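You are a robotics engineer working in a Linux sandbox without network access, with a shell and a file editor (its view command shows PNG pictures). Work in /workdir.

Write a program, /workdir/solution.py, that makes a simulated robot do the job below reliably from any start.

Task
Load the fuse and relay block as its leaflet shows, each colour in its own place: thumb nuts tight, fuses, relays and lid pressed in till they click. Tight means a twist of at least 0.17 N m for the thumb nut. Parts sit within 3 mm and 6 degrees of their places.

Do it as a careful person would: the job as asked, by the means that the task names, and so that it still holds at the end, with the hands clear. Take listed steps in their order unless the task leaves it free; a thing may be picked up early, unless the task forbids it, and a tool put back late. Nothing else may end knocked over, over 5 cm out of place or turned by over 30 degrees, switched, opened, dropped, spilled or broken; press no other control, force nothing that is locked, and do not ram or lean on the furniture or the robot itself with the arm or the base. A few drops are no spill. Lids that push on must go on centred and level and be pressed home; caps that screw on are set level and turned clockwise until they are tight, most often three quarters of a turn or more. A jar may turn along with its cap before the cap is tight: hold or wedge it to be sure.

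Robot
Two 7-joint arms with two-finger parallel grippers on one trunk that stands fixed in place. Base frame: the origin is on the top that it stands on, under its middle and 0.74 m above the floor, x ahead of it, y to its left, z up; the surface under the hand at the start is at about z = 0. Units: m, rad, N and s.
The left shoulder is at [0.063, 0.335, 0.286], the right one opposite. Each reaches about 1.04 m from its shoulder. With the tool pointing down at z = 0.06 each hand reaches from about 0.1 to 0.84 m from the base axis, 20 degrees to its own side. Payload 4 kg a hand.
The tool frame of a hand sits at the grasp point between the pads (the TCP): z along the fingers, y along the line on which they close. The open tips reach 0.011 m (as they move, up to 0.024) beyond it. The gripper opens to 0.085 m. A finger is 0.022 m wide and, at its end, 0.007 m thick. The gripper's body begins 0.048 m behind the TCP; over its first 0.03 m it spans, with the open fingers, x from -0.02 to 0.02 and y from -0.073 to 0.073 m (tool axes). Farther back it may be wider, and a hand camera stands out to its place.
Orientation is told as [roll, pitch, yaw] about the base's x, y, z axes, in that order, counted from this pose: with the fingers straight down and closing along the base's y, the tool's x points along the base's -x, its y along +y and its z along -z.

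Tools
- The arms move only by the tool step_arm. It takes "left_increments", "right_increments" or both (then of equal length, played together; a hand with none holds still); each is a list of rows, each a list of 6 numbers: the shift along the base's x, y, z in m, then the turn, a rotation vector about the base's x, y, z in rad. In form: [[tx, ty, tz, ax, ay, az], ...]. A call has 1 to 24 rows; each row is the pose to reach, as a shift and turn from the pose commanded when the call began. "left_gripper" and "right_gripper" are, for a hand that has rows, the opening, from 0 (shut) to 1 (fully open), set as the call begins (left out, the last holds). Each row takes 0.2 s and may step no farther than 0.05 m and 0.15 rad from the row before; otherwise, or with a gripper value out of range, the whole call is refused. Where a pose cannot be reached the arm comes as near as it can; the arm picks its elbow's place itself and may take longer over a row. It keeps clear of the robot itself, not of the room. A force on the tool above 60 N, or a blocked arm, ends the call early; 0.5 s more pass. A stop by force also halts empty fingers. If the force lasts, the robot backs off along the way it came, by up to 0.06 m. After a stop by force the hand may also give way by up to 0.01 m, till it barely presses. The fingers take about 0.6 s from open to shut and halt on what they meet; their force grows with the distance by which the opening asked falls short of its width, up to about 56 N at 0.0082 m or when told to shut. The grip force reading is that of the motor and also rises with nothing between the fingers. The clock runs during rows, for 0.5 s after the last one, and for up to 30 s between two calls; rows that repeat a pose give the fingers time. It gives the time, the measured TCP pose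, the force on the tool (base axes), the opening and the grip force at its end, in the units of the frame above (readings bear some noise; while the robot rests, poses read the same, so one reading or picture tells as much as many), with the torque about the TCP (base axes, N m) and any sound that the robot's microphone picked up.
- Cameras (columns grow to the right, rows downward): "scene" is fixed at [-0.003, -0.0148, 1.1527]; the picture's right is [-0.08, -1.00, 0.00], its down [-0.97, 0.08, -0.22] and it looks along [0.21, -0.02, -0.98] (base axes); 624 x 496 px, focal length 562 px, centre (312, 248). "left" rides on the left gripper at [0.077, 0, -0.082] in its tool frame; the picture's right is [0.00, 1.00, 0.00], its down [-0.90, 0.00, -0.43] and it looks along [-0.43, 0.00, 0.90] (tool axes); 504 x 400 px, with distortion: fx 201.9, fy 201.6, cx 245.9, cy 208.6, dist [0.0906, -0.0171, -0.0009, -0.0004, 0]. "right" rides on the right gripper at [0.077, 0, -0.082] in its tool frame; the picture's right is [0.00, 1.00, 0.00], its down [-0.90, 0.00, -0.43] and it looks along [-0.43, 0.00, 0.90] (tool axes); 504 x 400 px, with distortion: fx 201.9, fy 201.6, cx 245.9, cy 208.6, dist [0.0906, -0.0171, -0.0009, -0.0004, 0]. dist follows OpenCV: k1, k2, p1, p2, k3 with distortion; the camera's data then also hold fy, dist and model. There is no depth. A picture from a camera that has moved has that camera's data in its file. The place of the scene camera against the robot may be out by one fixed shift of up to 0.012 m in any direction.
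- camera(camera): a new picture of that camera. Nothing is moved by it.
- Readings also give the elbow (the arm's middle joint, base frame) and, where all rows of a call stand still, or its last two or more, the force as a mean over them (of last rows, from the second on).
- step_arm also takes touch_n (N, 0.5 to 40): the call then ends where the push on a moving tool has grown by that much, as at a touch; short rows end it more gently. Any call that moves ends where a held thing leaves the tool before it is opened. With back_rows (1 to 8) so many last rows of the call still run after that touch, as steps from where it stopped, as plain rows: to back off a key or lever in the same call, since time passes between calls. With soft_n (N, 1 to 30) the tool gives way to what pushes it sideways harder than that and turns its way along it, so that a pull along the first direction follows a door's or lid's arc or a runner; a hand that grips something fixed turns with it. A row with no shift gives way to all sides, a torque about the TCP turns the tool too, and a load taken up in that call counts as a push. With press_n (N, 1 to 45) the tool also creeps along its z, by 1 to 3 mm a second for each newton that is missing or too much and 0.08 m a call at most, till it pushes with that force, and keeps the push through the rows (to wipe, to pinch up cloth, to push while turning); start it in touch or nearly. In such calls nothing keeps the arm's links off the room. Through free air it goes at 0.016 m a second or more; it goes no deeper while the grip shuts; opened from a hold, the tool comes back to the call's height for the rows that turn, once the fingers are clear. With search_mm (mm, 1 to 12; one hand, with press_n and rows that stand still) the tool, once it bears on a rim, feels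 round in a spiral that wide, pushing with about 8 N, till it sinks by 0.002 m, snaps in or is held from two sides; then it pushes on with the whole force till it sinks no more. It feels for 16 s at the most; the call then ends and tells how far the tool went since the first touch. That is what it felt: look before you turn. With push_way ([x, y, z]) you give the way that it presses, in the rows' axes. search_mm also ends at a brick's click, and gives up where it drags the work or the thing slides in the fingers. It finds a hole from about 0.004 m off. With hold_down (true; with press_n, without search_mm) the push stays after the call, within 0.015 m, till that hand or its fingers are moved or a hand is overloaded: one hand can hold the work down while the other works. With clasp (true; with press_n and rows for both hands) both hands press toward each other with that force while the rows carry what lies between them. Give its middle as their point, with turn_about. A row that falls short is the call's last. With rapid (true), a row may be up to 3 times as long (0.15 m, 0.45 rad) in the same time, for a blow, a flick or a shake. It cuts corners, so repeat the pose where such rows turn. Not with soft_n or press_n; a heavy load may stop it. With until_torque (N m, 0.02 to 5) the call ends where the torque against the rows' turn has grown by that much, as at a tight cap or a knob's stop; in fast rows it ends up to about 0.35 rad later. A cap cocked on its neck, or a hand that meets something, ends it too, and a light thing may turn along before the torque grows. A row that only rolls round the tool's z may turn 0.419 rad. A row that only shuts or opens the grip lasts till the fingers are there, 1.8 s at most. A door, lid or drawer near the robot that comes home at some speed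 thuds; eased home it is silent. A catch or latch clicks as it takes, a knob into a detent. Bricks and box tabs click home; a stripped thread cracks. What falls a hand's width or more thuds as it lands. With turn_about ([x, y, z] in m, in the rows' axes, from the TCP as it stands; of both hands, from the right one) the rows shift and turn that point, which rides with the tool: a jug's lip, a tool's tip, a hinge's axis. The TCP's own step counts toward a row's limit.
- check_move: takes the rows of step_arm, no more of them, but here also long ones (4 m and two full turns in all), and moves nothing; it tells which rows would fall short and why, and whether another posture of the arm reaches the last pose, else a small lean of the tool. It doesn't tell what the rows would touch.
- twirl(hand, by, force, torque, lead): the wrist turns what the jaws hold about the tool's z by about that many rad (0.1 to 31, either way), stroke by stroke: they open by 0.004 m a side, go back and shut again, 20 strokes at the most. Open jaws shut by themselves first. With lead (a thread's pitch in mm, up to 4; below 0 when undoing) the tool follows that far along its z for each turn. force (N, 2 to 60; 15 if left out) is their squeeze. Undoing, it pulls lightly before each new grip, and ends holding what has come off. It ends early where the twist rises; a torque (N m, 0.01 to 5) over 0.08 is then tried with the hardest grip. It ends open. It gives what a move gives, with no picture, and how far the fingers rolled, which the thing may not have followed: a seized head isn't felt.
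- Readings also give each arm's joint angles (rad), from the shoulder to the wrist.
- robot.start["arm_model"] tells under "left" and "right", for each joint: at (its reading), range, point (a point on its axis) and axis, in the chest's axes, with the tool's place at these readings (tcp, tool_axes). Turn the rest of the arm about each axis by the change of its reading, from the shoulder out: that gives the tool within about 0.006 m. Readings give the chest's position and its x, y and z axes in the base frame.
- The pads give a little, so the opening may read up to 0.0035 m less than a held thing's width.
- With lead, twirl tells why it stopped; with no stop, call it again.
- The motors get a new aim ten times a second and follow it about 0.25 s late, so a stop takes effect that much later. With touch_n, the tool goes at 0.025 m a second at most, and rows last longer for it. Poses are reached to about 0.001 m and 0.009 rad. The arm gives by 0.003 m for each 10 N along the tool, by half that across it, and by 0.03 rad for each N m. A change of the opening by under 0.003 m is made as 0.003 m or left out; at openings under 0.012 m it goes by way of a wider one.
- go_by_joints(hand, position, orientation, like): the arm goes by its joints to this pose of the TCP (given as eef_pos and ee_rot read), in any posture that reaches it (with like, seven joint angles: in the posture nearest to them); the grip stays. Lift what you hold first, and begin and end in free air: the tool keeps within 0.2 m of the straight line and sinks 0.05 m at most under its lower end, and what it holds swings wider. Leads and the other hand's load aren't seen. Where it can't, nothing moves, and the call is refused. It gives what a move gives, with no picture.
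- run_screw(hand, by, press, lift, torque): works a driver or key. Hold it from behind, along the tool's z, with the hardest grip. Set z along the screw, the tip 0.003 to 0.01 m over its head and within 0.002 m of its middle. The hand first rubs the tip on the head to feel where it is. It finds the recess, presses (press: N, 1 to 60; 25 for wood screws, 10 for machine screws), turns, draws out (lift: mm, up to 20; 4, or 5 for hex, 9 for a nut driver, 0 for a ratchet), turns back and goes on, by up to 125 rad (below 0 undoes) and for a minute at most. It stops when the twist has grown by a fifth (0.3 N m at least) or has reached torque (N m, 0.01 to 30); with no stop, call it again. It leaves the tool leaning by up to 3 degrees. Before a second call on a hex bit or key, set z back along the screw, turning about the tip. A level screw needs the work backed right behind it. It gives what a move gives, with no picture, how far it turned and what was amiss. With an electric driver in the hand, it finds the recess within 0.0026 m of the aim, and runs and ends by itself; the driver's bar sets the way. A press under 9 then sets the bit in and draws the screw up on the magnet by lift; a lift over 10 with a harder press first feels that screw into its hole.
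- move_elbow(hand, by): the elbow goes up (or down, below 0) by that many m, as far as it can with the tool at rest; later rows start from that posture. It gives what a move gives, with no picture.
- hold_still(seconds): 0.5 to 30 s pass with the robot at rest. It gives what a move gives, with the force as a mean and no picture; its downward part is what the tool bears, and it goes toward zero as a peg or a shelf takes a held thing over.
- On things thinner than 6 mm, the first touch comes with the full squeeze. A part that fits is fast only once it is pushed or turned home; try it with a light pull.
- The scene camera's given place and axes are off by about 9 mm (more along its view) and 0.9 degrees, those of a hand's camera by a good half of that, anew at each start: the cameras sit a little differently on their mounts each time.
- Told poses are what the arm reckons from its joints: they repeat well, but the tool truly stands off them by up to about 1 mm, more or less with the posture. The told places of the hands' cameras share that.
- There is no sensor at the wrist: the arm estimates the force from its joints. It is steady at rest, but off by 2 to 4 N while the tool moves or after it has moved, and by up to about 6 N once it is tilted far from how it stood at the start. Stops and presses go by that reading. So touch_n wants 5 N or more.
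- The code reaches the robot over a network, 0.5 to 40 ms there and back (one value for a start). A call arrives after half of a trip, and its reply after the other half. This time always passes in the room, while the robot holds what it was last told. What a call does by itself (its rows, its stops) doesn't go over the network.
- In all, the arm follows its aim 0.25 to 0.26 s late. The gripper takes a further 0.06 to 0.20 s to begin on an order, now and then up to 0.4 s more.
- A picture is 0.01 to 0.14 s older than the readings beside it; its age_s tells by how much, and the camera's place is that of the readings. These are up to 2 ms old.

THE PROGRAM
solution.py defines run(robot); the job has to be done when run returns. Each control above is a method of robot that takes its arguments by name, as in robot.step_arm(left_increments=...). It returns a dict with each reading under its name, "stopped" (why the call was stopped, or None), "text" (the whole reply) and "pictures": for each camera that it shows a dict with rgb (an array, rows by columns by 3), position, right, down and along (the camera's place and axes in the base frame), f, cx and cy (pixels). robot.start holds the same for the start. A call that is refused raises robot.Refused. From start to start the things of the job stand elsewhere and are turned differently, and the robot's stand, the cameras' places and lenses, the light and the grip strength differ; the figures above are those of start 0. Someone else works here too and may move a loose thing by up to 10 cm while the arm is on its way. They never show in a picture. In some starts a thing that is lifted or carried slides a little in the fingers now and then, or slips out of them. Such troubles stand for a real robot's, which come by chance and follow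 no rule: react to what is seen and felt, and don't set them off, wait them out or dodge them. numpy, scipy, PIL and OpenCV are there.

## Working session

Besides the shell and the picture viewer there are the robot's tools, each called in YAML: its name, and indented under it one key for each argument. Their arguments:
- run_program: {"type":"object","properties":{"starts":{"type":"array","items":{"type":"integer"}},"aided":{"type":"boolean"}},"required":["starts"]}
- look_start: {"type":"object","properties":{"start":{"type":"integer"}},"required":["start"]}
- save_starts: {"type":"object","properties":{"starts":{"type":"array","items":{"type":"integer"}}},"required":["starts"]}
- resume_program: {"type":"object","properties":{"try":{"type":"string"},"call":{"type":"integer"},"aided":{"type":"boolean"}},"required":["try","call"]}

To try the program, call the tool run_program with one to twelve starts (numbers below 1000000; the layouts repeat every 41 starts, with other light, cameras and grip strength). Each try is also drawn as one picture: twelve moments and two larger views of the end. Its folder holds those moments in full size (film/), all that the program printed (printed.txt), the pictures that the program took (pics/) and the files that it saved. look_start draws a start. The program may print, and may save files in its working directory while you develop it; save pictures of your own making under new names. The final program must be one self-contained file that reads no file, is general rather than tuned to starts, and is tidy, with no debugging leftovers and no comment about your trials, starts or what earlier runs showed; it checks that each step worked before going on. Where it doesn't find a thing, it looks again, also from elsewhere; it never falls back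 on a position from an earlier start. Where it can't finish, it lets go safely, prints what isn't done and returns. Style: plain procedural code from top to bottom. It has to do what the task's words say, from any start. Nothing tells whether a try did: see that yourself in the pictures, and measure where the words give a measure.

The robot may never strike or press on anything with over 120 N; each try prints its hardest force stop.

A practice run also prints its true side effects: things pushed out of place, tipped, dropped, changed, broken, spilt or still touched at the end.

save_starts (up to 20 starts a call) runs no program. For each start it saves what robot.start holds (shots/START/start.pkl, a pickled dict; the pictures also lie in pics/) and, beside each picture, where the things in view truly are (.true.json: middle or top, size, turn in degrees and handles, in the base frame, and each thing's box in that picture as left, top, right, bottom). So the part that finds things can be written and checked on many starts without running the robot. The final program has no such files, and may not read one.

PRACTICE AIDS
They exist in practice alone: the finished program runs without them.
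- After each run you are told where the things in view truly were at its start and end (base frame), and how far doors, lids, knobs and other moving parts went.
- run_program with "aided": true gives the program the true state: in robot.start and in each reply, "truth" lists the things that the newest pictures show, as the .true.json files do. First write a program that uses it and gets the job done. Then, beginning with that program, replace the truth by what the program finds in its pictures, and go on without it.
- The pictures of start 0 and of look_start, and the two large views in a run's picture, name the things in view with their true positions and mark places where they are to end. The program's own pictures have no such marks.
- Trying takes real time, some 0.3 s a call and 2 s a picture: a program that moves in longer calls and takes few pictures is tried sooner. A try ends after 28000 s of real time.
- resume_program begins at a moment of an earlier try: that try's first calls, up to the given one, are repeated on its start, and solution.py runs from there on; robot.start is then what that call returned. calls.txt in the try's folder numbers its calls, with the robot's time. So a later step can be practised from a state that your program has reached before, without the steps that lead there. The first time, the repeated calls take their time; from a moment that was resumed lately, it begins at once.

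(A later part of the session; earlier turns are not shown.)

```bash
cd /workdir; cat src/00_head.py src/10_geometry.py src/20_clearance.py src/30_motion.py
```

```text
"""Loads the fuse and relay block as its leaflet shows.

Both hand cameras are calibrated on the block, the top is surveyed and the leaflet is read.
Then main fuse, thumb nuts, fuses, relays and lid are fitted in the leaflet's order.
A pose is a pair (position, rotation matrix) in the base frame; units are m, rad and N.
"""
import functools
import itertools

import cv2
import numpy as np
from scipy.linalg import block_diag
from scipy.optimize import least_squares, linear_sum_assignment
from scipy.spatial.transform import Rotation

HANDS = ("left", "right")
OTHER = {"left": "right", "right": "left"}
X, Y, Z = np.eye(3)

# The robot.
TOOL_DOWN = np.diag([-1.0, 1.0, -1.0])
UPPER_ARM, FOREARM, WRIST_TO_TCP = 0.421, 0.314, 0.309
FULL_OPENING = 0.085
CAMERA_IN_TOOL = np.array([0.077, 0.0, -0.082])
CAMERA_AXES = np.array([[0, -0.903, -0.43], [1, 0, 0], [0, -0.43, 0.903]])
POST = [(np.array([-0.017, 0, 0.095]), np.eye(3), np.array([0.095, 0.03, 0.018])),
        (np.zeros(3), np.eye(3), np.array([0.036, 0.036, 0.3]))]

# The block, in its own frame: origin on the top under its middle, x toward the studs.
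DECK_Z, POCKET_RIM_Z, POCKET_FLOOR_Z, PLINTH_Z = 0.0445, 0.0428, 0.037, 0.052
DECK_HALF = (0.077, 0.117)
FUSE_POCKETS = [(x, y) for x in (-0.005, -0.051) for y in (0.101, 0.073, 0.045, 0.017)]
RELAY_POCKETS = [(x, y) for x in (0.049, 0.0, -0.049) for y in (-0.0397, -0.0897)]
POCKETS = ([(x, y, 0.015, 0.0049) for x, y in FUSE_POCKETS]
           + [(x, y, 0.0115, 0.0145) for x, y in RELAY_POCKETS])
STUDS = [(0.0524, 0.077), (0.0524, 0.026)]

FUSE_COLOURS, RELAY_COLOURS = ["red", "yellow", "green", "blue"], ["black", "purple", "teal"]

# The leaflet's stand.
LEAFLET_WIDTH, LEAFLET_LENGTH, LEAFLET_SLOPE = 0.42, 0.305, np.radians(60)

# Things in their own frames, upright and centred, in mm: layers of one colour (None: the thing's own),
# each made of prisms (middle, half size, number of sides).
SHAPES = {
    "fuse": [(None, [((0, 0, 6.2), (4.5, 14.5, 10.8), 4)]),
             ("steel", [((0, y, -10.8), (0.5, 4, 6.2), 4) for y in (-8, 8)])],
    "relay": [(None, [((0, 0, 6), (11, 14, 13), 4)]),
              ("brass", [((x, y, -13), (0.5, 3.2, 6), 4) for x in (-5.5, 5.5) for y in (-8, 8)])],
    "thumb nut": [(None, [((0, 0, 7), (12.5, 12.5, 5.5), 12)]), ("brass", [((0, 0, -5.5), (8, 8, 7), 8)])],
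    "main fuse": [(None, [((0, 0, 0), (14.5, 9.5, 7), 4)]),
                  ("copper", [((x, 0, -6), (9.7, 8.5, 1), 4) for x in (-24.2, 24.2)])],
    "lid": [(None, [((0, 0, -10), (121, 81, 26), 4)]), ("dark", [((0, 0, 26), (7, 35, 10), 4)])],
    "rack": [(None, [((0, 0, 0), (55, 90, 9), 4)])],
    "leaflet": [(None, [((0, 0, 0), (152, 210, 2), 4)])],
}
PLUGS, PIN_LENGTH = ("fuse", "relay"), 0.012

QUARTER = np.array([[0, -1.0, 0], [1, 0, 0], [0, 0, 1]])
ON_ITS_FACE = np.array([[0, 0, -1.0], [0, 1, 0], [1, 0, 0]])
ON_ITS_EDGE = np.array([[1, 0, 0], [0, 0, -1.0], [0, 1, 0]])
UPRIGHT, UPSIDE_DOWN = np.eye(3), np.diag([1.0, -1, -1])
ROLLING = Rotation.from_euler("x", 108, degrees=True).as_matrix()

# The ways in which each kind of thing can lie, the usual one first.
SIDES = {"fuse": np.array([ON_ITS_FACE, ON_ITS_EDGE, UPSIDE_DOWN]),
         "relay": np.array([ON_ITS_FACE, ON_ITS_EDGE, UPSIDE_DOWN, UPRIGHT]),
         "thumb nut": np.array([UPRIGHT, UPSIDE_DOWN, ROLLING.T, ON_ITS_EDGE]),
         "main fuse": np.array([UPRIGHT, UPSIDE_DOWN, ON_ITS_EDGE]),
         "lid": np.array([UPRIGHT]), "rack": np.array([UPRIGHT])}

# The tilts, in degrees, from which a thing that is let go falls upright.
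RIGHTS_ITSELF = {"thumb nut": [15], "main fuse": [30, 60, 75]}

# The faces by which each kind can be held, in mm: a frame whose y is the closing line, the faces' middle
# in the thing's frame, and their half size in that frame.
ROUND = [Rotation.from_euler("z", angle, degrees=True).as_matrix() for angle in range(0, 180, 30)]
GRIP_FACES = {
    "fuse": [(UPRIGHT, (0, 0, 6.2), (4.5, 14.5, 10.8)), (QUARTER, (0, 0, 6.2), (14.5, 4.5, 10.8)),
             (ON_ITS_EDGE, (0, 0, 0), (3, 17, 12))],
    "relay": [(UPRIGHT, (0, 0, 6), (11, 14, 13)), (QUARTER, (0, 0, 6), (14, 11, 13)), (ON_ITS_EDGE, (0, 0, 0), (6, 19, 9))],
    "thumb nut": [(way, (0, 0, 7), (6, 12.3, 5.5)) for way in ROUND] + [(ON_ITS_EDGE, (0, 0, 0), (6, 12.5, 6))],
    "main fuse": [(UPRIGHT, (0, 0, 0), (12, 9.5, 7)), (ON_ITS_EDGE, (0, 0, 0), (12, 7, 9.5))],
    "lid": [(QUARTER, (0, 0, 26), (12, 7, 10))],
}
GRIP_DEPTH = {"thumb nut": -0.001, "main fuse": -0.004, "lid": 0.019}

# Per kind, the heights of its middle: where the fingers let go of it in the block, and when it is home.
LET_GO_Z = {"fuse": 0.046, "relay": 0.051, "thumb nut": 0.0735, "main fuse": 0.059, "lid": 0.0735}
ENTRY = {"fuse": 0.0155, "relay": 0.0125, "thumb nut": 0.002, "main fuse": 0.0105, "lid": 0.007}
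HOME_Z = {"fuse": 0.042, "relay": 0.046, "thumb nut": 0.0665, "main fuse": 0.059, "lid": 0.0723}

# Colours: hue and its spread in degrees, and the saturation that counts as full.
HUES = {"red": (2, 9, 0.6), "orange": (22, 5, 0.7), "wood": (33, 7, 0.3), "yellow": (50, 8, 0.7),
        "green": (129, 16, 0.48), "teal": (180, 16, 0.55), "blue": (222, 16, 0.55), "purple": (271, 18, 0.35)}

HOVER = 0.04
POOR_GRIP = -3.5
NUT_TORQUE, NUT_PITCH_MM = 0.25, 1.25
SEARCH_HEIGHTS = {"rack": (0.018,), "lid": (0.05,)}

RANDOM = np.random.default_rng(1)

now = {}        # the newest readings
shoulder = {}   # per hand, where its shoulder is
mount = {}      # per hand, how its camera sits off its told place: shift and turn
white = {}      # per camera, the gains that make the block's deck neutral
block = {}      # per hand, the block's pose as that hand finds it
fixtures = {}   # by name, the boxes of things that are in the way
parts = []      # the job's things
undone = []     # the steps that are still to do
setbacks = []   # hands and tool poses that have failed for the thing being fitted
held = {}       # per hand, the part in it, its pose in the tool frame and the width held
# ---------------------------------------------------------------- geometry

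def turn(vector):
    return Rotation.from_rotvec(vector).as_matrix()


def turn_of(matrix):
    return Rotation.from_matrix(matrix).as_rotvec()


def length(vector):
    return np.linalg.norm(vector, axis=-1)


def unit(vector):
    return vector / np.maximum(length(vector), 1e-12)[..., None]


def wrap(angle):
    return (angle + np.pi) % (2 * np.pi) - np.pi


def about_z(angle):
    return turn(np.multiply.outer(angle, Z))


def chain(a, b):
    """The pose b, given in the frame a. Either may be an array of poses."""
    return a[0] + np.einsum("...ij,...j->...i", a[1], b[0]), a[1] @ b[1]


def invert(pose):
    back = np.swapaxes(pose[1], -1, -2)
    return -np.einsum("...ij,...j->...i", back, pose[0]), back


def place(pose, points):
    return pose[0][..., None, :] + points @ np.swapaxes(pose[1], -1, -2)


def shifted(pose, shift):
    return pose[0] + shift, pose[1]


def pick_out(poses, index):
    return poses[0][index], poses[1][index]


def gap_between(a, b):
    return length(a[0] - b[0]), length(turn_of(a[1] @ np.swapaxes(b[1], -1, -2)))


def corners(half):
    return np.array(list(itertools.product((-1, 1), repeat=3))) * half


def box(pose, middle, half):
    return pose[0] + pose[1] @ np.array(middle, float), pose[1], np.array(half, float)


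def box_distance(points, a_box):
    beyond = np.abs((points - a_box[0]) @ a_box[1]) - a_box[2]
    return length(np.maximum(beyond, 0)) + np.minimum(beyond.max(-1), 0)


def rod_distance(points, rod):
    start, end, radius = rod
    along = np.clip((points - start) @ (end - start) / ((end - start) @ (end - start)), 0, 1)
    return length(points - start - along[..., None] * (end - start)) - radius


def crosses(start, end, a_box):
    """Whether the lines from start to end pass through the box."""
    a, b = (start - a_box[0]) @ a_box[1], (end - a_box[0]) @ a_box[1]
    way = np.where(b == a, 1e-12, b - a)
    enter, leave = (-np.sign(way) * a_box[2] - a) / way, (np.sign(way) * a_box[2] - a) / way
    return np.maximum(enter.max(-1), 0) < np.minimum(leave.min(-1), 1)


def combinations(*lists):
    return [grid.ravel() for grid in np.meshgrid(*lists)]
# ---------------------------------------------------------------- reach and clearance

def tool_pose(hand):
    rotation = Rotation.from_euler("xyz", now[hand + "_ee_rot"]).as_matrix() @ TOOL_DOWN
    return np.array(now[hand + "_eef_pos"], float), rotation


def opening(hand):
    return now[hand + "_gripper_width"]


def tip_reach(width):
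    """How far the fingertips stand beyond the TCP: they swing forward as they shut."""
    return np.sqrt(0.0575 ** 2 - (width / 2 - 0.0057) ** 2) - 0.033


@functools.cache
def hand_balls(width):
    """The hand as balls (x, y, z, radius) in the tool frame; the radii hold a margin."""
    tip, balls = tip_reach(width), []
    for side in (-1, 1):
        for back in np.linspace(0, 0.036, 7):
            for out in (0, 0.0075 + back / 7):
                balls += [(x, side * (width / 2 + out), tip - back, 0)
                          for x in np.linspace(-0.011, 0.011, 4)]
        joints = np.array([(width / 2 + 0.007, tip - 0.046), (width / 2 + 0.024, tip - 0.053),
                           (0.054 + width / 7, -0.075), (0.035, -0.085)])
        for start, end, count in zip(joints, joints[1:], (2, 4, 2)):
            for y, z in np.linspace(start, end, count, endpoint=False):
                balls += [(x, side * y, z, 0.010) for x in (-0.0115, 0.0115)]
    balls += [(0, y, -0.071, 0.024) for y in (-0.02, 0, 0.02)]
    balls += [(0, 0, z, 0.045) for z in np.arange(-0.115, -0.28, -0.03)]
    balls += [(-0.046, y, z, 0.017) for y in (-0.009, 0.009) for z in (-0.094, -0.113)]
    balls += [(0.081, 0, -0.098, 0.025), (0.055, 0, -0.118, 0.015), (0, 0, -WRIST_TO_TCP, 0.07)]
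    balls += [(0.056, y, -0.158, 0.028) for y in (-0.026, 0, 0.026)]
    return np.array(balls)


def robot_rods(hand):
    """What of the robot a hand has to keep off: the arms' feet, the post and, if the hand is named, the other arm."""
    rods = [(shoulder[h] * [1, 1, 0], shoulder[h] * [1, 1, 0.5], 0.053) for h in HANDS]
    rods += [(shoulder[h] * [1, 1, 0.6], shoulder[h], 0.068) for h in HANDS]
    rods += [(-0.05 * Z, 0.025 * Z, 0.052), (0.1 * Z, np.array([-0.15, 0, 0.72]), 0.03)]
    if hand:
        tcp, rotation = tool_pose(OTHER[hand])
        elbow, wrist = np.array(now[OTHER[hand] + "_elbow"]), tcp - WRIST_TO_TCP * rotation[:, 2]
        rods += [(shoulder[OTHER[hand]], elbow, 0.08), (elbow, wrist, 0.08), (wrist, tcp, 0.11)]
    return rods


def clearance(hand, poses, balls, boxes, floor=0.0):
    """For each tool pose, the least distance of the balls from top, boxes and robot, good up to 0.03 m."""
    points = place(poses, balls[..., :3])
    radii = np.broadcast_to(balls[..., 3], points.shape[:2])
    least = points[..., 2] - floor - radii
    low, high = points.min(0) - radii[:1].T - 0.031, points.max(0) + radii[:1].T + 0.031
    for shape, distance in [(a_box, box_distance) for a_box in boxes + POST] + [(rod, rod_distance) for rod in robot_rods(hand)]:
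        ends = place(shape, corners(shape[2])) if distance is box_distance else np.add.outer(
            [-shape[2], shape[2]], np.array(shape[:2])).reshape(4, 3)
        near = ((ends.max(0) > low) & (ends.min(0) < high)).all(1)
        if near.any():
            least[:, near] = np.minimum(least[:, near], distance(points[:, near], shape) - radii[:, near])
    return least.min(-1)


def obstacles(without=None):
    return ([a_box for group in fixtures.values() for a_box in group]
            + [a_box for part in parts if part["pose"] and part is not without for a_box in part_boxes(part)])


def arm_terms(hand, poses):
    """Tool poses as the arm has them: the wrist's bearing, distance and height from the
    arm's foot, the tool's lean (two numbers) and its twist, 0 with the camera outward."""
    wrist = poses[0] - WRIST_TO_TCP * poses[1][..., 2] - shoulder[hand] * [1, 1, 0]
    bearing = np.arctan2(wrist[..., 1], wrist[..., 0])
    rotation = about_z(-bearing) @ poses[1]
    axis = np.cross(-Z, rotation[..., 2])
    lean = unit(axis) * np.arctan2(length(axis), -rotation[..., 2, 2])[..., None]
    upright = turn(-lean) @ rotation
    twist = np.arctan2(upright[..., 1, 0], upright[..., 0, 0])
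    return np.stack([bearing, length(wrist[..., :2]), wrist[..., 2], lean[..., 0], lean[..., 1], twist], -1)


def poses_of_terms(hand, terms):
    lean = turn(np.concatenate([terms[..., 3:5], 0 * terms[..., :1]], -1))
    rotation = about_z(terms[..., 0]) @ lean @ about_z(terms[..., 5] + np.pi) @ TOOL_DOWN
    wrist = np.stack([terms[..., 1] * np.cos(terms[..., 0]), terms[..., 1] * np.sin(terms[..., 0]),
                      terms[..., 2]], -1) + shoulder[hand] * [1, 1, 0]
    return wrist + WRIST_TO_TCP * rotation[..., 2], rotation


def strain(hand, poses):
    """How awkward each pose is for the arm: 0 is easy, and infinite is out of reach."""
    terms = arm_terms(hand, poses)
    bearing, out, rise = terms[..., 0], terms[..., 1], terms[..., 2] - shoulder[hand][2]
    span = np.hypot(out, rise)
    inner = np.arccos(np.clip((FOREARM ** 2 + span ** 2 - UPPER_ARM ** 2) / (2 * FOREARM * span), -1, 1))
    slope = np.arctan2(rise, out) - inner
    forearm = np.stack([np.cos(slope) * np.cos(bearing), np.cos(slope) * np.sin(bearing), np.sin(slope)], -1)
    bend = np.arccos(np.clip((forearm * poses[1][..., 2]).sum(-1), -1, 1))
    upper = np.arctan2(out - FOREARM * np.cos(slope), rise - FOREARM * np.sin(slope))
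    cost = (np.maximum(0.29 - out, 0) * 20 + np.maximum(span - 0.66, 0) * 15 + np.maximum(bend - 1.65, 0) * 3
            + np.maximum(0.25 - bend, 0) * 2 + np.maximum(np.abs(terms[..., 5]) - 2.5, 0)
            + np.maximum(np.abs(bearing) - 1.3, 0) * 2 + np.maximum(0.2 - upper, 0) * 2)
    for name, (position, rotation) in setbacks:
        alike = (length(poses[0] - position) < 0.02) & ((poses[1] * rotation).sum((-1, -2)) > 2.9)
        cost = cost + 1.2 * (name == hand) * alike
    inward = bearing * (-1 if hand == "left" else 1)
    behind_post = (inward > 1.45) & (out * np.sin(inward) > 0.17)
    return np.where((out > 0.254) & (span < 0.718) & (bend < 1.97) & (np.abs(bearing) < 2.2) & ~behind_post,
                    cost, np.inf)
# ---------------------------------------------------------------- motion

def note(reply):
    sound = reply["text"].partition("heard:")[2].partition("\n")[0]
    now.update(reply, snapped=now.get("snapped") or "snap" in sound or "click" in sound)
    return reply


def rows_for(start, poses):
    """Poses as rows: shifts and turns from the start, the turns running on past half a circle."""
    turns, last = turn_of(poses[1] @ start[1].T), np.zeros(3)
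    for k, vector in enumerate(turns):
        turns[k] = last = min((vector + n * 2 * np.pi * unit(vector) for n in (-1, 0, 1)),
                              key=lambda option: length(option - last))
    return np.hstack([poses[0] - start[0], turns])


def straight(start, end, count=None):
    shift, angle = gap_between(start, end)
    count = count or int(max(shift / 0.008, angle / 0.03)) + 1
    share = np.arange(1, count + 1)[:, None] / count
    return start[0] + share * (end[0] - start[0]), turn(share * turn_of(end[1] @ start[1].T)) @ start[1]


def joined(*paths):
    return np.concatenate([path[0] for path in paths]), np.concatenate([path[1] for path in paths])


def step(robot, hand, rows, width=None, **options):
    options[hand + "_increments"] = np.asarray(rows, float).tolist()
    if width is not None:
        options[hand + "_gripper"] = float(np.clip(width / FULL_OPENING, 0, 1))
    return note(robot.step_arm(**options))


def follow(robot, hand, path, width=None, pace=0.045, **options):
    """Plays a finely divided path in as few rows as the pace allows. Tells why it stopped, if it did."""
    while len(path[0]):
        fine = rows_for(tool_pose(hand), path)
        rows, last, k = [], np.zeros(6), 0
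        while k < len(fine) and len(rows) < 24 and length(last[3:]) < 2.6:
            excess = np.maximum(length(fine[k:, :3] - last[:3]) / pace, length(fine[k:, 3:] - last[3:]) / 0.145)
            if excess[0] > 1:
                last = last + (fine[k] - last) / (excess[0] + 0.01)
            else:
                k += int(np.argmax(excess > 1)) or len(excess)
                last = fine[k - 1]
            rows.append(last)
        reply = step(robot, hand, rows, width, **options)
        if reply["stopped"]:
            return reply["stopped"]
        path = pick_out(path, slice(k, None))
    return None


def go_straight(robot, hand, pose, width=None, pace=0.045, **options):
    start = tool_pose(hand)
    shift, angle = gap_between(start, pose)
    count = int(max(shift / pace, angle / 0.145) * 1.02) + 1
    return follow(robot, hand, straight(start, pose, count), width, pace, **options)


def set_fingers(robot, hand, width, rows=1):
    return step(robot, hand, np.zeros((rows, 6)), width)


def carried_balls(hand, width):
    balls = hand_balls(width)
    if hand in held:
        outline = place(held[hand]["pose"], part_outline(held[hand]["part"]["kind"]))
        balls = np.vstack([balls, np.pad(outline, ((0, 0), (0, 1)))])
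    return balls


def detours():
    """Ways round things, the plainest first: the margin to keep, a height, a bulge outward, and sidesteps at both ends."""
    plain = sorted(itertools.product((0, 0.09, 0.11, 0.13, 0.16, 0.19, 0.25, 0.33, 0.4), (0, 0.08, -0.08, 0.18)),
                   key=lambda option: option[0] + 2 * abs(option[1]))
    for height, bulge in plain:
        yield 0.022, height, bulge, np.zeros((2, 3))
    for margin in np.geomspace(0.022, 0.006, 120):
        yield margin, *plain[RANDOM.integers(len(plain))], RANDOM.normal(0, 0.035, (2, 3)) * [1, 1, 0]


def routes(hand, goal, width):
    """Yields clear paths to the goal, each with its pace: up, round the arm's own foot, and down."""
    start, balls, boxes = tool_pose(hand), carried_balls(hand, width), obstacles()
    joints = now[hand + "_joint angles"]
    wound = (joints[4] + joints[6]) * (-1 if hand == "left" else 1)
    both = np.array([start[0], goal[0]]), np.array([start[1], goal[1]])
    ends, easy = clearance(hand, both, balls, boxes), np.isfinite(strain(hand, both)).all()
    first, last = arm_terms(hand, both)
    twist = wound + wrap(first[5] - wound)
    twists = [t for t in last[5] + np.array([-2 * np.pi, 0, 2 * np.pi]) if abs(t) < 4.0]

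    def clear_paths(end_twist):
        for margin, height, bulge, sidesteps in detours():
            up, over = (shifted(pose, side + max(height - pose[0][2], 0) * Z) for pose, side in zip((start, goal), sidesteps))
            a, b = arm_terms(hand, up), arm_terms(hand, over)
            a[5], b[5] = twist + wrap(a[5] - twist), end_twist + wrap(b[5] - end_twist)
            share = np.linspace(0, 1, int(np.abs((b - a) * [40, 80, 80, 30, 30, 25]).max() + 200 * abs(bulge)) + 2)[1:]
            terms = a + share[:, None] * (b - a)
            terms[:, 1] = np.maximum(terms[:, 1] + bulge * np.sin(np.pi * share), min(a[1], b[1], 0.26))
            path = joined(straight(start, up), poses_of_terms(hand, terms), straight(over, goal))
            if easy and margin > 0.012 and not np.isfinite(strain(hand, path)).all():
                continue
            reach = np.abs(path[0] - start[0]).sum(1), np.abs(path[0] - goal[0]).sum(1)
            wanted = np.minimum(margin, np.minimum(ends[0] + 0.1 * reach[0], ends[1] + 0.1 * reach[1]) - 0.002)
            if (clearance(hand, path, balls, boxes) > wanted).all():
                yield path, 2 * margin

    ways = [clear_paths(t) for t in sorted(twists, key=lambda t: abs(t - twist) + 6 * max(abs(t) - 2.9, 0))]
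    for way in ways * 3:
        yield from itertools.islice(way, 1)


def arm_can_follow(robot, hand, path):
    rows = rows_for(tool_pose(hand), path)
    keep = np.unique(np.linspace(len(rows) - 1, 0, 24, endpoint=False).round().astype(int))
    try:
        reply = robot.check_move(**{hand + "_increments": rows[keep].tolist()})
    except robot.Refused:
        return False
    return not any("fall short" in name for name in reply)


def find_route(robot, hand, goal, width, then=None):
    """A route to the goal that the arm can follow, and go on from to the pose 'then'."""
    for path, pace in routes(hand, goal, width):
        if arm_can_follow(robot, hand, joined(path, straight(goal, then)) if then else path):
            return path, pace
    return None


def rest_pose(hand):
    return poses_of_terms(hand, np.array([0.8 if hand == "left" else -0.8, 0.41, 0.64, 0, 0, 0]))


def unwind(robot, hand):
    """Lifts the hand, and sets the arm straight by its joints: elbow up, camera outward."""
    terms = arm_terms(hand, tool_pose(hand))
    terms[:5] = np.clip(terms[0], -1.2, 1.2), 0.41, 0.66, 0, 0
    for path, pace in routes(hand, poses_of_terms(hand, terms), opening(hand)):
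        follow(robot, hand, path, pace=pace)
        break
    if tool_pose(hand)[0][2] < 0.2:
        go_straight(robot, hand, shifted(tool_pose(hand), 0.15 * Z))
    terms[5] = 0
    position, rotation = poses_of_terms(hand, terms)
    like = [terms[0] * (-1 if hand == "left" else 1), 0.25, 0, 1.4, 0, 1.5, 0]
    try:
        note(robot.go_by_joints(hand=hand, position=position.tolist(), like=like,
                                orientation=Rotation.from_matrix(rotation @ TOOL_DOWN).as_euler("xyz").tolist()))
    except robot.Refused:
        note(robot.move_elbow(hand=hand, by=0.3))


def contorted(hand):
    joints = np.abs(now[hand + "_joint angles"])
    return joints[2] > 0.9 or joints[4] > 1.3


def travel(robot, hand, goal, width=None, then=None):
    """Takes the hand to the goal through free air. Tells whether it got there."""
    wide = opening(hand) if width is None else max(width, opening(hand))
    route = find_route(robot, hand, goal, wide, then)
    if route is None and contorted(hand):
        unwind(robot, hand)
        route = find_route(robot, hand, goal, wide, then)
    if route and not follow(robot, hand, route[0], width, route[1]):
        shift, angle = gap_between(tool_pose(hand), goal)
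        if shift > 0.003 or angle > 0.03:
            go_straight(robot, hand, goal)
            shift, angle = gap_between(tool_pose(hand), goal)
        if shift < 0.004 and angle < 0.04:
            return True
    setbacks.append((hand, then or goal))
    return False


def reach_out(robot, hand, goal, width=None, then=None):
    """Travels with one hand, once the other is out of the way."""
    park(robot, OTHER[hand])
    return travel(robot, hand, goal, width, then)


def park(robot, hand):
    if gap_between(tool_pose(hand), rest_pose(hand))[0] > 0.01:
        if not travel(robot, hand, rest_pose(hand)) or contorted(hand):
            unwind(robot, hand)
            travel(robot, hand, rest_pose(hand))
```

```bash
cd /workdir; cat src/40_camera.py src/45_block.py src/50_shapes.py
```

```text
# ---------------------------------------------------------------- cameras

def view_of(name, picture):
    """A picture with all that is needed to use it later."""
    left, _, right = np.linalg.svd(np.array([picture["right"], picture["down"], picture["along"]]).T)
    view = {"name": name, "rgb": np.asarray(picture["rgb"], np.uint8),
            "told": (np.array(picture["position"], float), left @ right),
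            "focal": np.array([picture["f"], picture.get("fy", picture["f"])]),
            "centre": np.array([picture["cx"], picture["cy"]]),
            "dist": np.array(picture.get("dist", np.zeros(5)), float)}
    if name in HANDS:
        view.update(tool=tool_pose(name), opening=opening(name))
    return view


def snap(robot, name):
    return view_of(name, robot.camera(camera=name)["pictures"][name])


def eye(view, correction=None):
    """The camera's true pose."""
    correction = mount.get(view["name"], np.zeros(6)) if correction is None else correction
    return chain(view["told"], (correction[:3], turn(correction[3:])))


def project(view, points, pose=None):
    pose = pose or eye(view)
    local = (points - pose[0]) @ pose[1]
    flat = local[..., :2] / np.maximum(local[..., 2:], 0.005)
    k1, k2, p1, p2, k3 = view["dist"]
    x, y = np.clip(flat[..., 0], -2, 2), np.clip(flat[..., 1], -2, 2)
    r2 = np.minimum(x * x + y * y, 3.0)
    bent = flat * (1 + r2 * (k1 + r2 * (k2 + r2 * k3)))[..., None]
    bent += np.stack([2 * p1 * x * y + p2 * (r2 + 2 * x * x), p1 * (r2 + 2 * y * y) + 2 * p2 * x * y], -1)
    return bent * view["focal"] + view["centre"]


def sight_lines(view, pixels):
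    flat = (np.asarray(pixels, float) - view["centre"]) / view["focal"]
    flat = cv2.undistortPoints(flat.reshape(-1, 1, 2), np.eye(3), view["dist"]).reshape(flat.shape)
    return np.concatenate([flat, np.ones_like(flat[..., :1])], -1) @ eye(view)[1].T


def at_height(view, pixels, height):
    lines, origin = sight_lines(view, pixels), eye(view)[0]
    return origin + lines * ((height - origin[2]) / np.minimum(lines[..., 2], -1e-3))[..., None]


def sample(image, pixels, how=cv2.INTER_LINEAR):
    """The image at these pixels, 0 outside it."""
    grid = np.clip(pixels, -9, 9999).astype(np.float32).reshape(-1, pixels.shape[-2], 2)
    pieces = [cv2.remap(image, grid[k:k + 30000], None, how) for k in range(0, len(grid), 30000)]
    return np.concatenate(pieces).reshape(pixels.shape[:-1] + image.shape[2:])


def plane(pose, half_x, half_y, cell):
    """A grid of points on a pose's xy plane; rows run along its x, columns along its y."""
    xs, ys = (np.arange(-round(half / cell), round(half / cell) + 1) * cell for half in (half_x, half_y))
    return pose[0] + xs[:, None, None] * pose[1][:, 0] + ys[None, :, None] * pose[1][:, 1]


def paint(view, mask, points, value=1):
    """Fills the outline of these points in a mask."""
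    pixels = np.clip(project(view, points), -2000, 2000)
    cv2.fillConvexPoly(mask, cv2.convexHull((pixels * 16).astype(np.int32)), value, shift=4)


def unhidden(view):
    """The pixels that the camera's own hand leaves free."""
    if "free" not in view:
        view["free"] = np.ones(view["rgb"].shape[:2], np.uint8)
        if view["name"] in HANDS:
            half, tip = view["opening"] / 2, tip_reach(view["opening"])
            pad = [(x, half + out, tip - back) for x in (-0.0112, 0.0112)
                   for out, back in ((0, 0), (0.008, 0), (0, 0.04), (0.014, 0.04))]
            link = [(x, y, z) for x in (-0.02, 0.02) for y, z in
                    ((half, tip - 0.04), (half + 0.032, tip - 0.044), (0.075, -0.06), (0.004 + half / 4, -0.06))]
            palm = [(x, y, z) for x in (-0.02, 0.014) for y in (-0.035, 0.035) for z in (-0.05, -0.07)]
            for piece, side in itertools.product((pad, link, palm), (-1, 1)):
                paint(view, view["free"], place(view["tool"], np.array(piece) * [1, side, 1]), 0)
    return view["free"]


def looking_at(target, distance, bearing, elevation, spin=0.0, above_middle=0.3):
    """Tool poses from which the hand's camera sees the target clear of the fingers. The camera stands
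    off the target toward the bearing, upright unless it is spun about its line of sight."""
    slant = np.arcsin(0.43) - above_middle
    line = np.array([-np.sin(slant), 0, np.cos(slant)])
    rotation = (about_z(np.asarray(bearing) + np.pi)
                @ turn(np.multiply.outer(np.asarray(elevation) - np.pi / 2 + slant, Y))
                @ TOOL_DOWN @ turn(np.multiply.outer(spin, line)))
    reach = np.einsum("...ij,...j->...i", rotation, CAMERA_IN_TOOL + np.multiply.outer(distance, line))
    return target - reach, rotation


def sight_blockers(without=None, kinds=("lid", "rack")):
    feet = [(shoulder[hand] * [1, 1, 0], np.eye(3), np.array([0.048, 0.048, 0.35])) for hand in HANDS]
    large = [a_box for part in parts if part["kind"] in kinds and part["pose"]
             and part is not without for a_box in part_boxes(part)]
    return feet + POST + large + [a_box for group in fixtures.values() for a_box in group]


def sight_quality(poses, points):
    """How well a hand's camera sees each point from each tool pose: 1 from straight above at 0.2 m."""
    position, rotation = chain(poses, (CAMERA_IN_TOOL, CAMERA_AXES))
    local = (points - position[:, None]) @ rotation
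    across, down = np.abs(local[..., 0]) / np.abs(local[..., 2]), local[..., 1] / np.abs(local[..., 2])
    seen = (local[..., 2] > 0) & (down > -0.78) & (((across < 0.95) & (down < 0.08)) | ((across < 0.2) & (down < 0.45)))
    for a_box in sight_blockers():
        seen &= ~crosses(position[:, None], points, a_box)
    return seen * 0.2 * (position[:, None, 2] - points[:, 2]) / length(local) ** 2


def free_for_looking(hand, poses):
    usable = strain(hand, poses) < 1.0
    if usable.any():
        usable[usable] = clearance(hand, pick_out(poses, usable), hand_balls(FULL_OPENING), obstacles()) > 0.02
    return pick_out(poses, usable)


def survey(robot, middle, half, enough):
    """Pictures of the top within a rectangle, from places chosen to show all of it, most of it twice."""
    points = plane((middle * [1, 1, 0] + 0.01 * Z, np.eye(3)), *half, 0.03).reshape(-1, 3)
    x, y, bearing, elevation, spin = combinations(
        *(middle[k] + np.linspace(-1, 1, 4 + 3 * k) * max(half[k] - 0.05, 0.05) for k in (0, 1)),
        np.radians(np.arange(0, 360, 45)), np.radians([65, 85]), [0, np.pi])
    candidates = looking_at(np.stack([x, y, 0 * x], 1), 0.33, bearing + RANDOM.uniform(-0.4, 0.4), elevation, spin)
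    poses = {hand: free_for_looking(hand, candidates) for hand in HANDS}
    quality = {hand: np.minimum(sight_quality(poses[hand], points), 0.45) for hand in HANDS}
    wanted, chosen, views = np.ones(len(points)), {hand: [] for hand in HANDS}, []
    for _ in range(16):
        gains = {hand: quality[hand] @ wanted / (1 + strain(hand, poses[hand])) for hand in HANDS if len(quality[hand])}
        hand = max(gains, key=lambda name: gains[name].max())
        if gains[hand].max() < enough * len(points):
            break
        chosen[hand].append(int(gains[hand].argmax()))
        wanted *= 1 - 1.7 * quality[hand][chosen[hand][-1]]
        quality[hand][gap_between(poses[hand], pick_out(poses[hand], chosen[hand][-1]))[0] < 0.08] = 0
    for hand in HANDS:
        for k in sorted(chosen[hand], key=lambda k: arm_terms(hand, poses[hand])[k, 0]):
            if travel(robot, hand, pick_out(poses[hand], k), FULL_OPENING):
                views.append(snap(robot, hand))
        park(robot, hand)
    return views
# ---------------------------------------------------------------- the block, and calibration on it

def flat_pose(x, y, yaw):
    return np.array([x, y, 0.0]), about_z(yaw)


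def deck_drawing(cell, yaw):
    """The block from above, light with dark pockets, and the mask of its deck."""
    points = plane(flat_pose(0, 0, -yaw), 0.142, 0.142, cell / 2)
    x, y = points[..., 0], points[..., 1]
    drawing = np.ones(x.shape, np.float32)
    for px, py, half_x, half_y in POCKETS + [(*np.mean(STUDS, 0), 0.0125, 0.038)]:
        drawing[(abs(x - px) < half_x) & (abs(y - py) < half_y)] = 0
    deck = (abs(x) < DECK_HALF[0]) & (abs(y) < DECK_HALF[1])
    return cv2.blur(drawing, (3, 3))[::2, ::2], deck[::2, ::2].astype(np.float32)


def match_deck(view, pose, reach, cell, yaws):
    """Where the deck fits best within reach of the pose: (fit, position, yaw from the pose's)."""
    points = plane(shifted(pose, POCKET_RIM_Z * Z), reach[0] + 0.142, reach[1] + 0.142, cell)
    pixels = project(view, points)
    seen = sample(unhidden(view).astype(np.float32), pixels)
    light = sample(view["rgb"].min(2).astype(np.float32), pixels)
    light = (light - cv2.blur(light * seen, (25, 25)) / (cv2.blur(seen, (25, 25)) + 1e-3)) * seen
    best = (0, pose[0], 0)
    for yaw in yaws:
        drawing, deck = deck_drawing(cell, yaw)
        drawing = (drawing - cv2.blur(drawing * deck, (25, 25)) / (cv2.blur(deck, (25, 25)) + 1e-3)) * deck
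        energy = cv2.matchTemplate(light * light, deck, cv2.TM_CCORR) + 50 * deck.sum()
        fit = cv2.matchTemplate(light, drawing, cv2.TM_CCORR) / np.sqrt(energy * (drawing ** 2).sum())
        row, column = np.unravel_index(fit.argmax(), fit.shape)
        if fit.max() > best[0]:
            best = (fit.max(), points[row + len(deck) // 2, column + len(deck) // 2] * [1, 1, 0], yaw)
    return best


def find_block(views):
    found = [match_deck(view, flat_pose(0.35, 0, 0), (0.25, 0.45), 0.003, np.radians(np.arange(-180, 180, 6)))
             + (view["name"] in HANDS,) for view in views]
    fit, position, yaw, _ = max(found, key=lambda entry: entry[0] + 0.1 * entry[3])
    return (position, about_z(yaw)) if fit > 0.5 else None


def pocket_rims():
    """Points on the pockets' rims, and the ways that lead from them out onto the deck."""
    points, ways = [], []
    for x, y, half_x, half_y in POCKETS:
        for side in (-1, 1):
            for share in np.linspace(-0.7, 0.7, 2 if half_y < 0.01 else 5):
                points.append((x + side * half_x, y + share * half_y, POCKET_RIM_Z))
                ways.append(side * X)
            for share in np.linspace(-0.7, 0.7, 5):
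                points.append((x + share * half_x, y + side * half_y, POCKET_RIM_Z))
                ways.append(side * Y)
    return np.array(points), np.array(ways)


def find_edges(view, image, points, ways, reach):
    """Looks along each way for the steepest rise of the image near its point, which lies on a level edge.
    Gives the pixels found, the edges' normals and the image's values before and after the rise."""
    pixels = project(view, points)
    along = unit(project(view, points + 1e-4 * np.cross(ways, Z)) - pixels)
    normals = along[:, ::-1] * [1, -1]
    normals *= np.sign(((project(view, points + 1e-4 * ways) - pixels) * normals).sum(1))[:, None]
    steps = np.arange(-reach - 1.25, reach + 1.3, 0.25)
    values = sample(image, pixels[:, None] + steps[:, None] * normals[:, None], cv2.INTER_CUBIC)
    rise = values[:, 8:] - values[:, :-8]
    each, k = np.arange(len(points)), rise[:, 1:-1].argmax(1) + 1
    before, at, after = rise[each, k - 1], rise[each, k], rise[each, k + 1]
    fraction = np.clip((before - after) / np.minimum(2 * (before - 2 * at + after), -1e-6), -1, 1)
    found = pixels + (steps[k + 4] + fraction / 4)[:, None] * normals
    return found, normals, values[each, k], values[each, k + 8]


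def rim_measures(view, pose, reach):
    """The pockets' rims as the view shows them: (points in the block's frame, pixels, normals)."""
    points, ways = pocket_rims()
    world, outward = place(pose, points), ways @ pose[1].T
    pixels, normals, dark, light = find_edges(view, view["rgb"][..., 2].astype(np.float32), world, outward, reach)
    toward = unit(eye(view)[0] - world)
    free = sample(cv2.erode(unhidden(view), np.ones((9, 9)), borderValue=0), pixels, cv2.INTER_NEAREST)
    good = (dark < 0.75 * light) & (light - dark > 15) & (free > 0) & ((toward * outward).sum(1) < 0.75 * toward[:, 2])
    return points[good], pixels[good], normals[good]


def rim_misfit(view, measures, pose, camera=None):
    return ((project(view, place(pose, measures[0]), camera) - measures[1]) * measures[2]).sum(1)


def moved(pose, change):
    return pose[0] + change[..., :3], turn(change[..., 3:]) @ pose[1]


def measure_block(view, pose):
    """Locks on to the pockets in one view. Gives their measures, or None if they don't fit."""
    fit, position, yaw = match_deck(view, pose, (0.04, 0.04), 0.001, np.radians(np.arange(-4, 5, 2)))
    pose = position, about_z(yaw) @ pose[1]
    for reach in (4, 3, 2, 1.5):
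        measures = rim_measures(view, pose, reach)
        if fit < 0.35 or len(measures[0]) < 60:
            return None
        result = least_squares(lambda change: rim_misfit(view, measures, moved(pose, change)), np.zeros(6),
                               loss="soft_l1", f_scale=0.3, x_scale=1e-3)
        pose = moved(pose, result.x)
    return measures if np.median(np.abs(result.fun)) < 0.4 else None


def fit_mount(hand, sights, guess):
    """Finds the camera's mounting and the block's pose that explain all views of the pockets."""
    def misfit(x):
        return np.concatenate([rim_misfit(view, measures, flat_pose(*x[:3]), eye(view, x[3:]))
                               for view, measures in sights])

    start = np.r_[guess[0][:2], turn_of(guess[1])[2], np.zeros(6)]
    result = least_squares(misfit, start, loss="soft_l1", f_scale=0.3, x_scale=1e-3)
    block[hand], mount[hand] = flat_pose(*result.x[:3]), result.x[3:]
    bare = place(block[hand], np.array([(x, -0.008, DECK_Z) for x in np.linspace(-0.06, 0.06, 25)]))
    deck = np.median([np.median(sample(view["rgb"], project(view, bare)), 0) for view, _ in sights], 0)
    white[hand] = 150 / deck
    for view, _ in sights:
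        view.pop("free", None)
    return np.median(np.abs(result.fun)) < 0.6


def set_block_boxes(pose):
    fixtures["block"] = [box(pose, (0, 0, 0), (0.081, 0.121, 0.037)), box(pose, (0, 0, 0), (*DECK_HALF, DECK_Z)),
                         box(pose, (0, 0, 0), (0.012, 0.141, 0.007)),
                         box(pose, (*np.mean(STUDS, 0), 0), (0.0125, 0.038, PLINTH_Z)),
                         box(pose, (0, 0, 0), (0.004, 0.135, 0.01))]


def calibrate(robot, hand, guess):
    """Looks at the block from ways as different as can be reached, and fits the camera to it."""
    circle = np.radians(np.arange(0, 360, 30))
    bearings, spins = combinations(circle, circle)
    poses = looking_at(guess[0] + DECK_Z * Z, 0.21, bearings, np.radians(60), spins)
    usable = (strain(hand, poses) < 1.2) & (clearance(hand, poses, hand_balls(FULL_OPENING), obstacles()) > 0.03)
    chosen = []
    while usable.any() and len(chosen) < 14:
        apart = sum(-1 / (0.1 + length(turn_of(poses[1] @ poses[1][k].T))) ** 2
                    - 0.1 / (0.1 + length(poses[1][:, 2] - poses[1][k, 2])) ** 2 for k in chosen)
        chosen.append(int(np.argmax(np.where(usable, apart - 0.3 * strain(hand, poses), -np.inf))))
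        usable[chosen[-1]] = False
    twists, sights = arm_terms(hand, poses)[:, 5], []
    way = -np.sign(arm_terms(hand, tool_pose(hand))[5]) or 1
    for k in sorted(chosen[:8], key=lambda k: way * twists[k]) + chosen[8:]:
        if travel(robot, hand, pick_out(poses, k), FULL_OPENING):
            view = snap(robot, hand)
            measures = measure_block(view, guess)
            sights += [(view, measures)] if measures else []
        if len(sights) >= 8 and fit_mount(hand, sights, guess):
            return [view for view, _ in sights]
    return []
# ---------------------------------------------------------------- shapes and colours

def mesh(pieces):
    """Upright prisms as corners, edges, and the signs with which the edges run round the faces."""
    points, edges, faces = [], [], []
    for middle, half, sides in pieces:
        k = np.arange(sides)
        angles = (k + 0.5) * 2 * np.pi / sides
        ring = np.stack([np.cos(angles), np.sin(angles), 0 * k], 1) / (np.cos(np.pi / 4) if sides == 4 else 0.99)
        low, high = len(points) + k, len(points) + sides + k
        edges += [*zip(low, np.roll(low, -1)), *zip(high, np.roll(high, -1)), *zip(low, high)]
        points += [*((ring - Z) * half + middle), *((ring + Z) * half + middle)]
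        one = np.eye(sides)
        faces.append(np.block([[one, -one, np.roll(one, 1, 1) - one], [np.repeat(np.eye(3)[:2], sides, 1)]]))
    return np.array(points) / 1000, np.array(edges), block_diag(*faces)


def part_boxes(part):
    return [box(part["pose"], np.divide(middle, 1000), np.divide(half, 1000))
            for layer in SHAPES[part["kind"]] for middle, half, _ in layer[1]]


@functools.cache
def meshes(kind):
    return [mesh(pieces) for _, pieces in SHAPES[kind]]


@functools.cache
def part_outline(kind):
    """Points along the edges of a kind of thing."""
    return np.concatenate([np.linspace(points[a], points[b], int(length(points[a] - points[b]) / 0.02) + 1, False)
                           for points, edges, _ in meshes(kind) for a, b in edges])


def resting(kind, x, y, rotation, support=0.0):
    """The poses in which a thing, so turned, lies on a level support."""
    lowest = (part_outline(kind) @ rotation[..., 2, :, None])[..., 0].min(-1)
    return np.stack(np.broadcast_arrays(x, y, support - lowest), -1), rotation


def ramp(value, none, full):
    return np.clip((value - none) / (full - none), 0, 1)


def tints(rgb):
    """Hue in degrees, saturation and brightness."""
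    a, b = rgb[..., 0] - (rgb[..., 1] + rgb[..., 2]) / 2, (rgb[..., 1] - rgb[..., 2]) * 0.866
    light = (rgb[..., 0] + rgb[..., 1] + rgb[..., 2]) / 3
    return np.degrees(np.arctan2(b, a)), np.hypot(a, b) / (light + 0.05), light


def of_hue(colour, hue):
    middle, spread, _ = HUES[colour]
    return ramp(np.abs((hue - middle + 180) % 360 - 180), 2 * spread, spread)


def share_of(colour, rgb):
    """How far each pixel of an evenly lit picture has this colour, from 0 to 1."""
    hue, saturation, light = tints(rgb)
    green = rgb[..., 1] - (rgb[..., 0] + rgb[..., 2]) / 2
    if colour in HUES:
        return of_hue(colour, hue) * ramp(saturation * np.maximum(light, 1), 0.2 if colour == "green" else 0.1, HUES[colour][2])
    if colour == "mat":
        return ramp(np.abs(hue - 128), 55, 35) * ramp(green / (light + 0.05), 0.04, 0.08) * ramp(saturation, 0.4, 0.28)
    dull = ramp(saturation * np.minimum(light, 1), 0.25, 0.12)
    if colour == "black":
        return dull * ramp(green, 0.11, 0.02) * ramp(light, 1.7, 1.3)
    if colour == "dark":
        return ramp(light, 0.75, 0.5)
    if colour == "steel":
        return dull * ramp(green / (light + 0.05), 0.11, 0.03) * ramp(light, 0.5, 0.8)
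    if colour == "grey":
        return dull * ramp(green / (light + 0.05), 0.13, 0.075)
    warm = ramp(np.abs(hue - (45 if colour == "brass" else 25)), 40, 22) * ramp(saturation, 0.1, 0.4)
    wood = (colour == "brass") * ramp(np.abs(hue - 32), 11, 7) * ramp(np.abs(saturation - 0.42), 0.25, 0.17)
    return np.maximum(warm, ramp(light, 1.35, 1.7)) * (1 - wood)


def glare(rgb):
    """How far each pixel is bleached, so that it tells nothing of a colour."""
    _, saturation, light = tints(rgb)
    return ramp(light, 1.15, 1.35) * ramp(saturation, 0.35, 0.2)


def evenly_lit(view):
    """The picture with its colour cast and shadows taken out: the mat has a brightness of 1."""
    if "even" not in view:
        rgb = view["rgb"] * (white[view["name"]] / 117).astype(np.float32)
        small = cv2.resize(rgb, None, fx=0.25, fy=0.25, interpolation=cv2.INTER_AREA)
        mat = share_of("mat", small)
        light = ((cv2.GaussianBlur(small.mean(2) * mat, (0, 0), 7) + 0.0085)
                 / (cv2.GaussianBlur(mat, (0, 0), 7) + 0.01))
        view["even"] = rgb / cv2.resize(light, rgb.shape[1::-1])[..., None]
    return view["even"]
```

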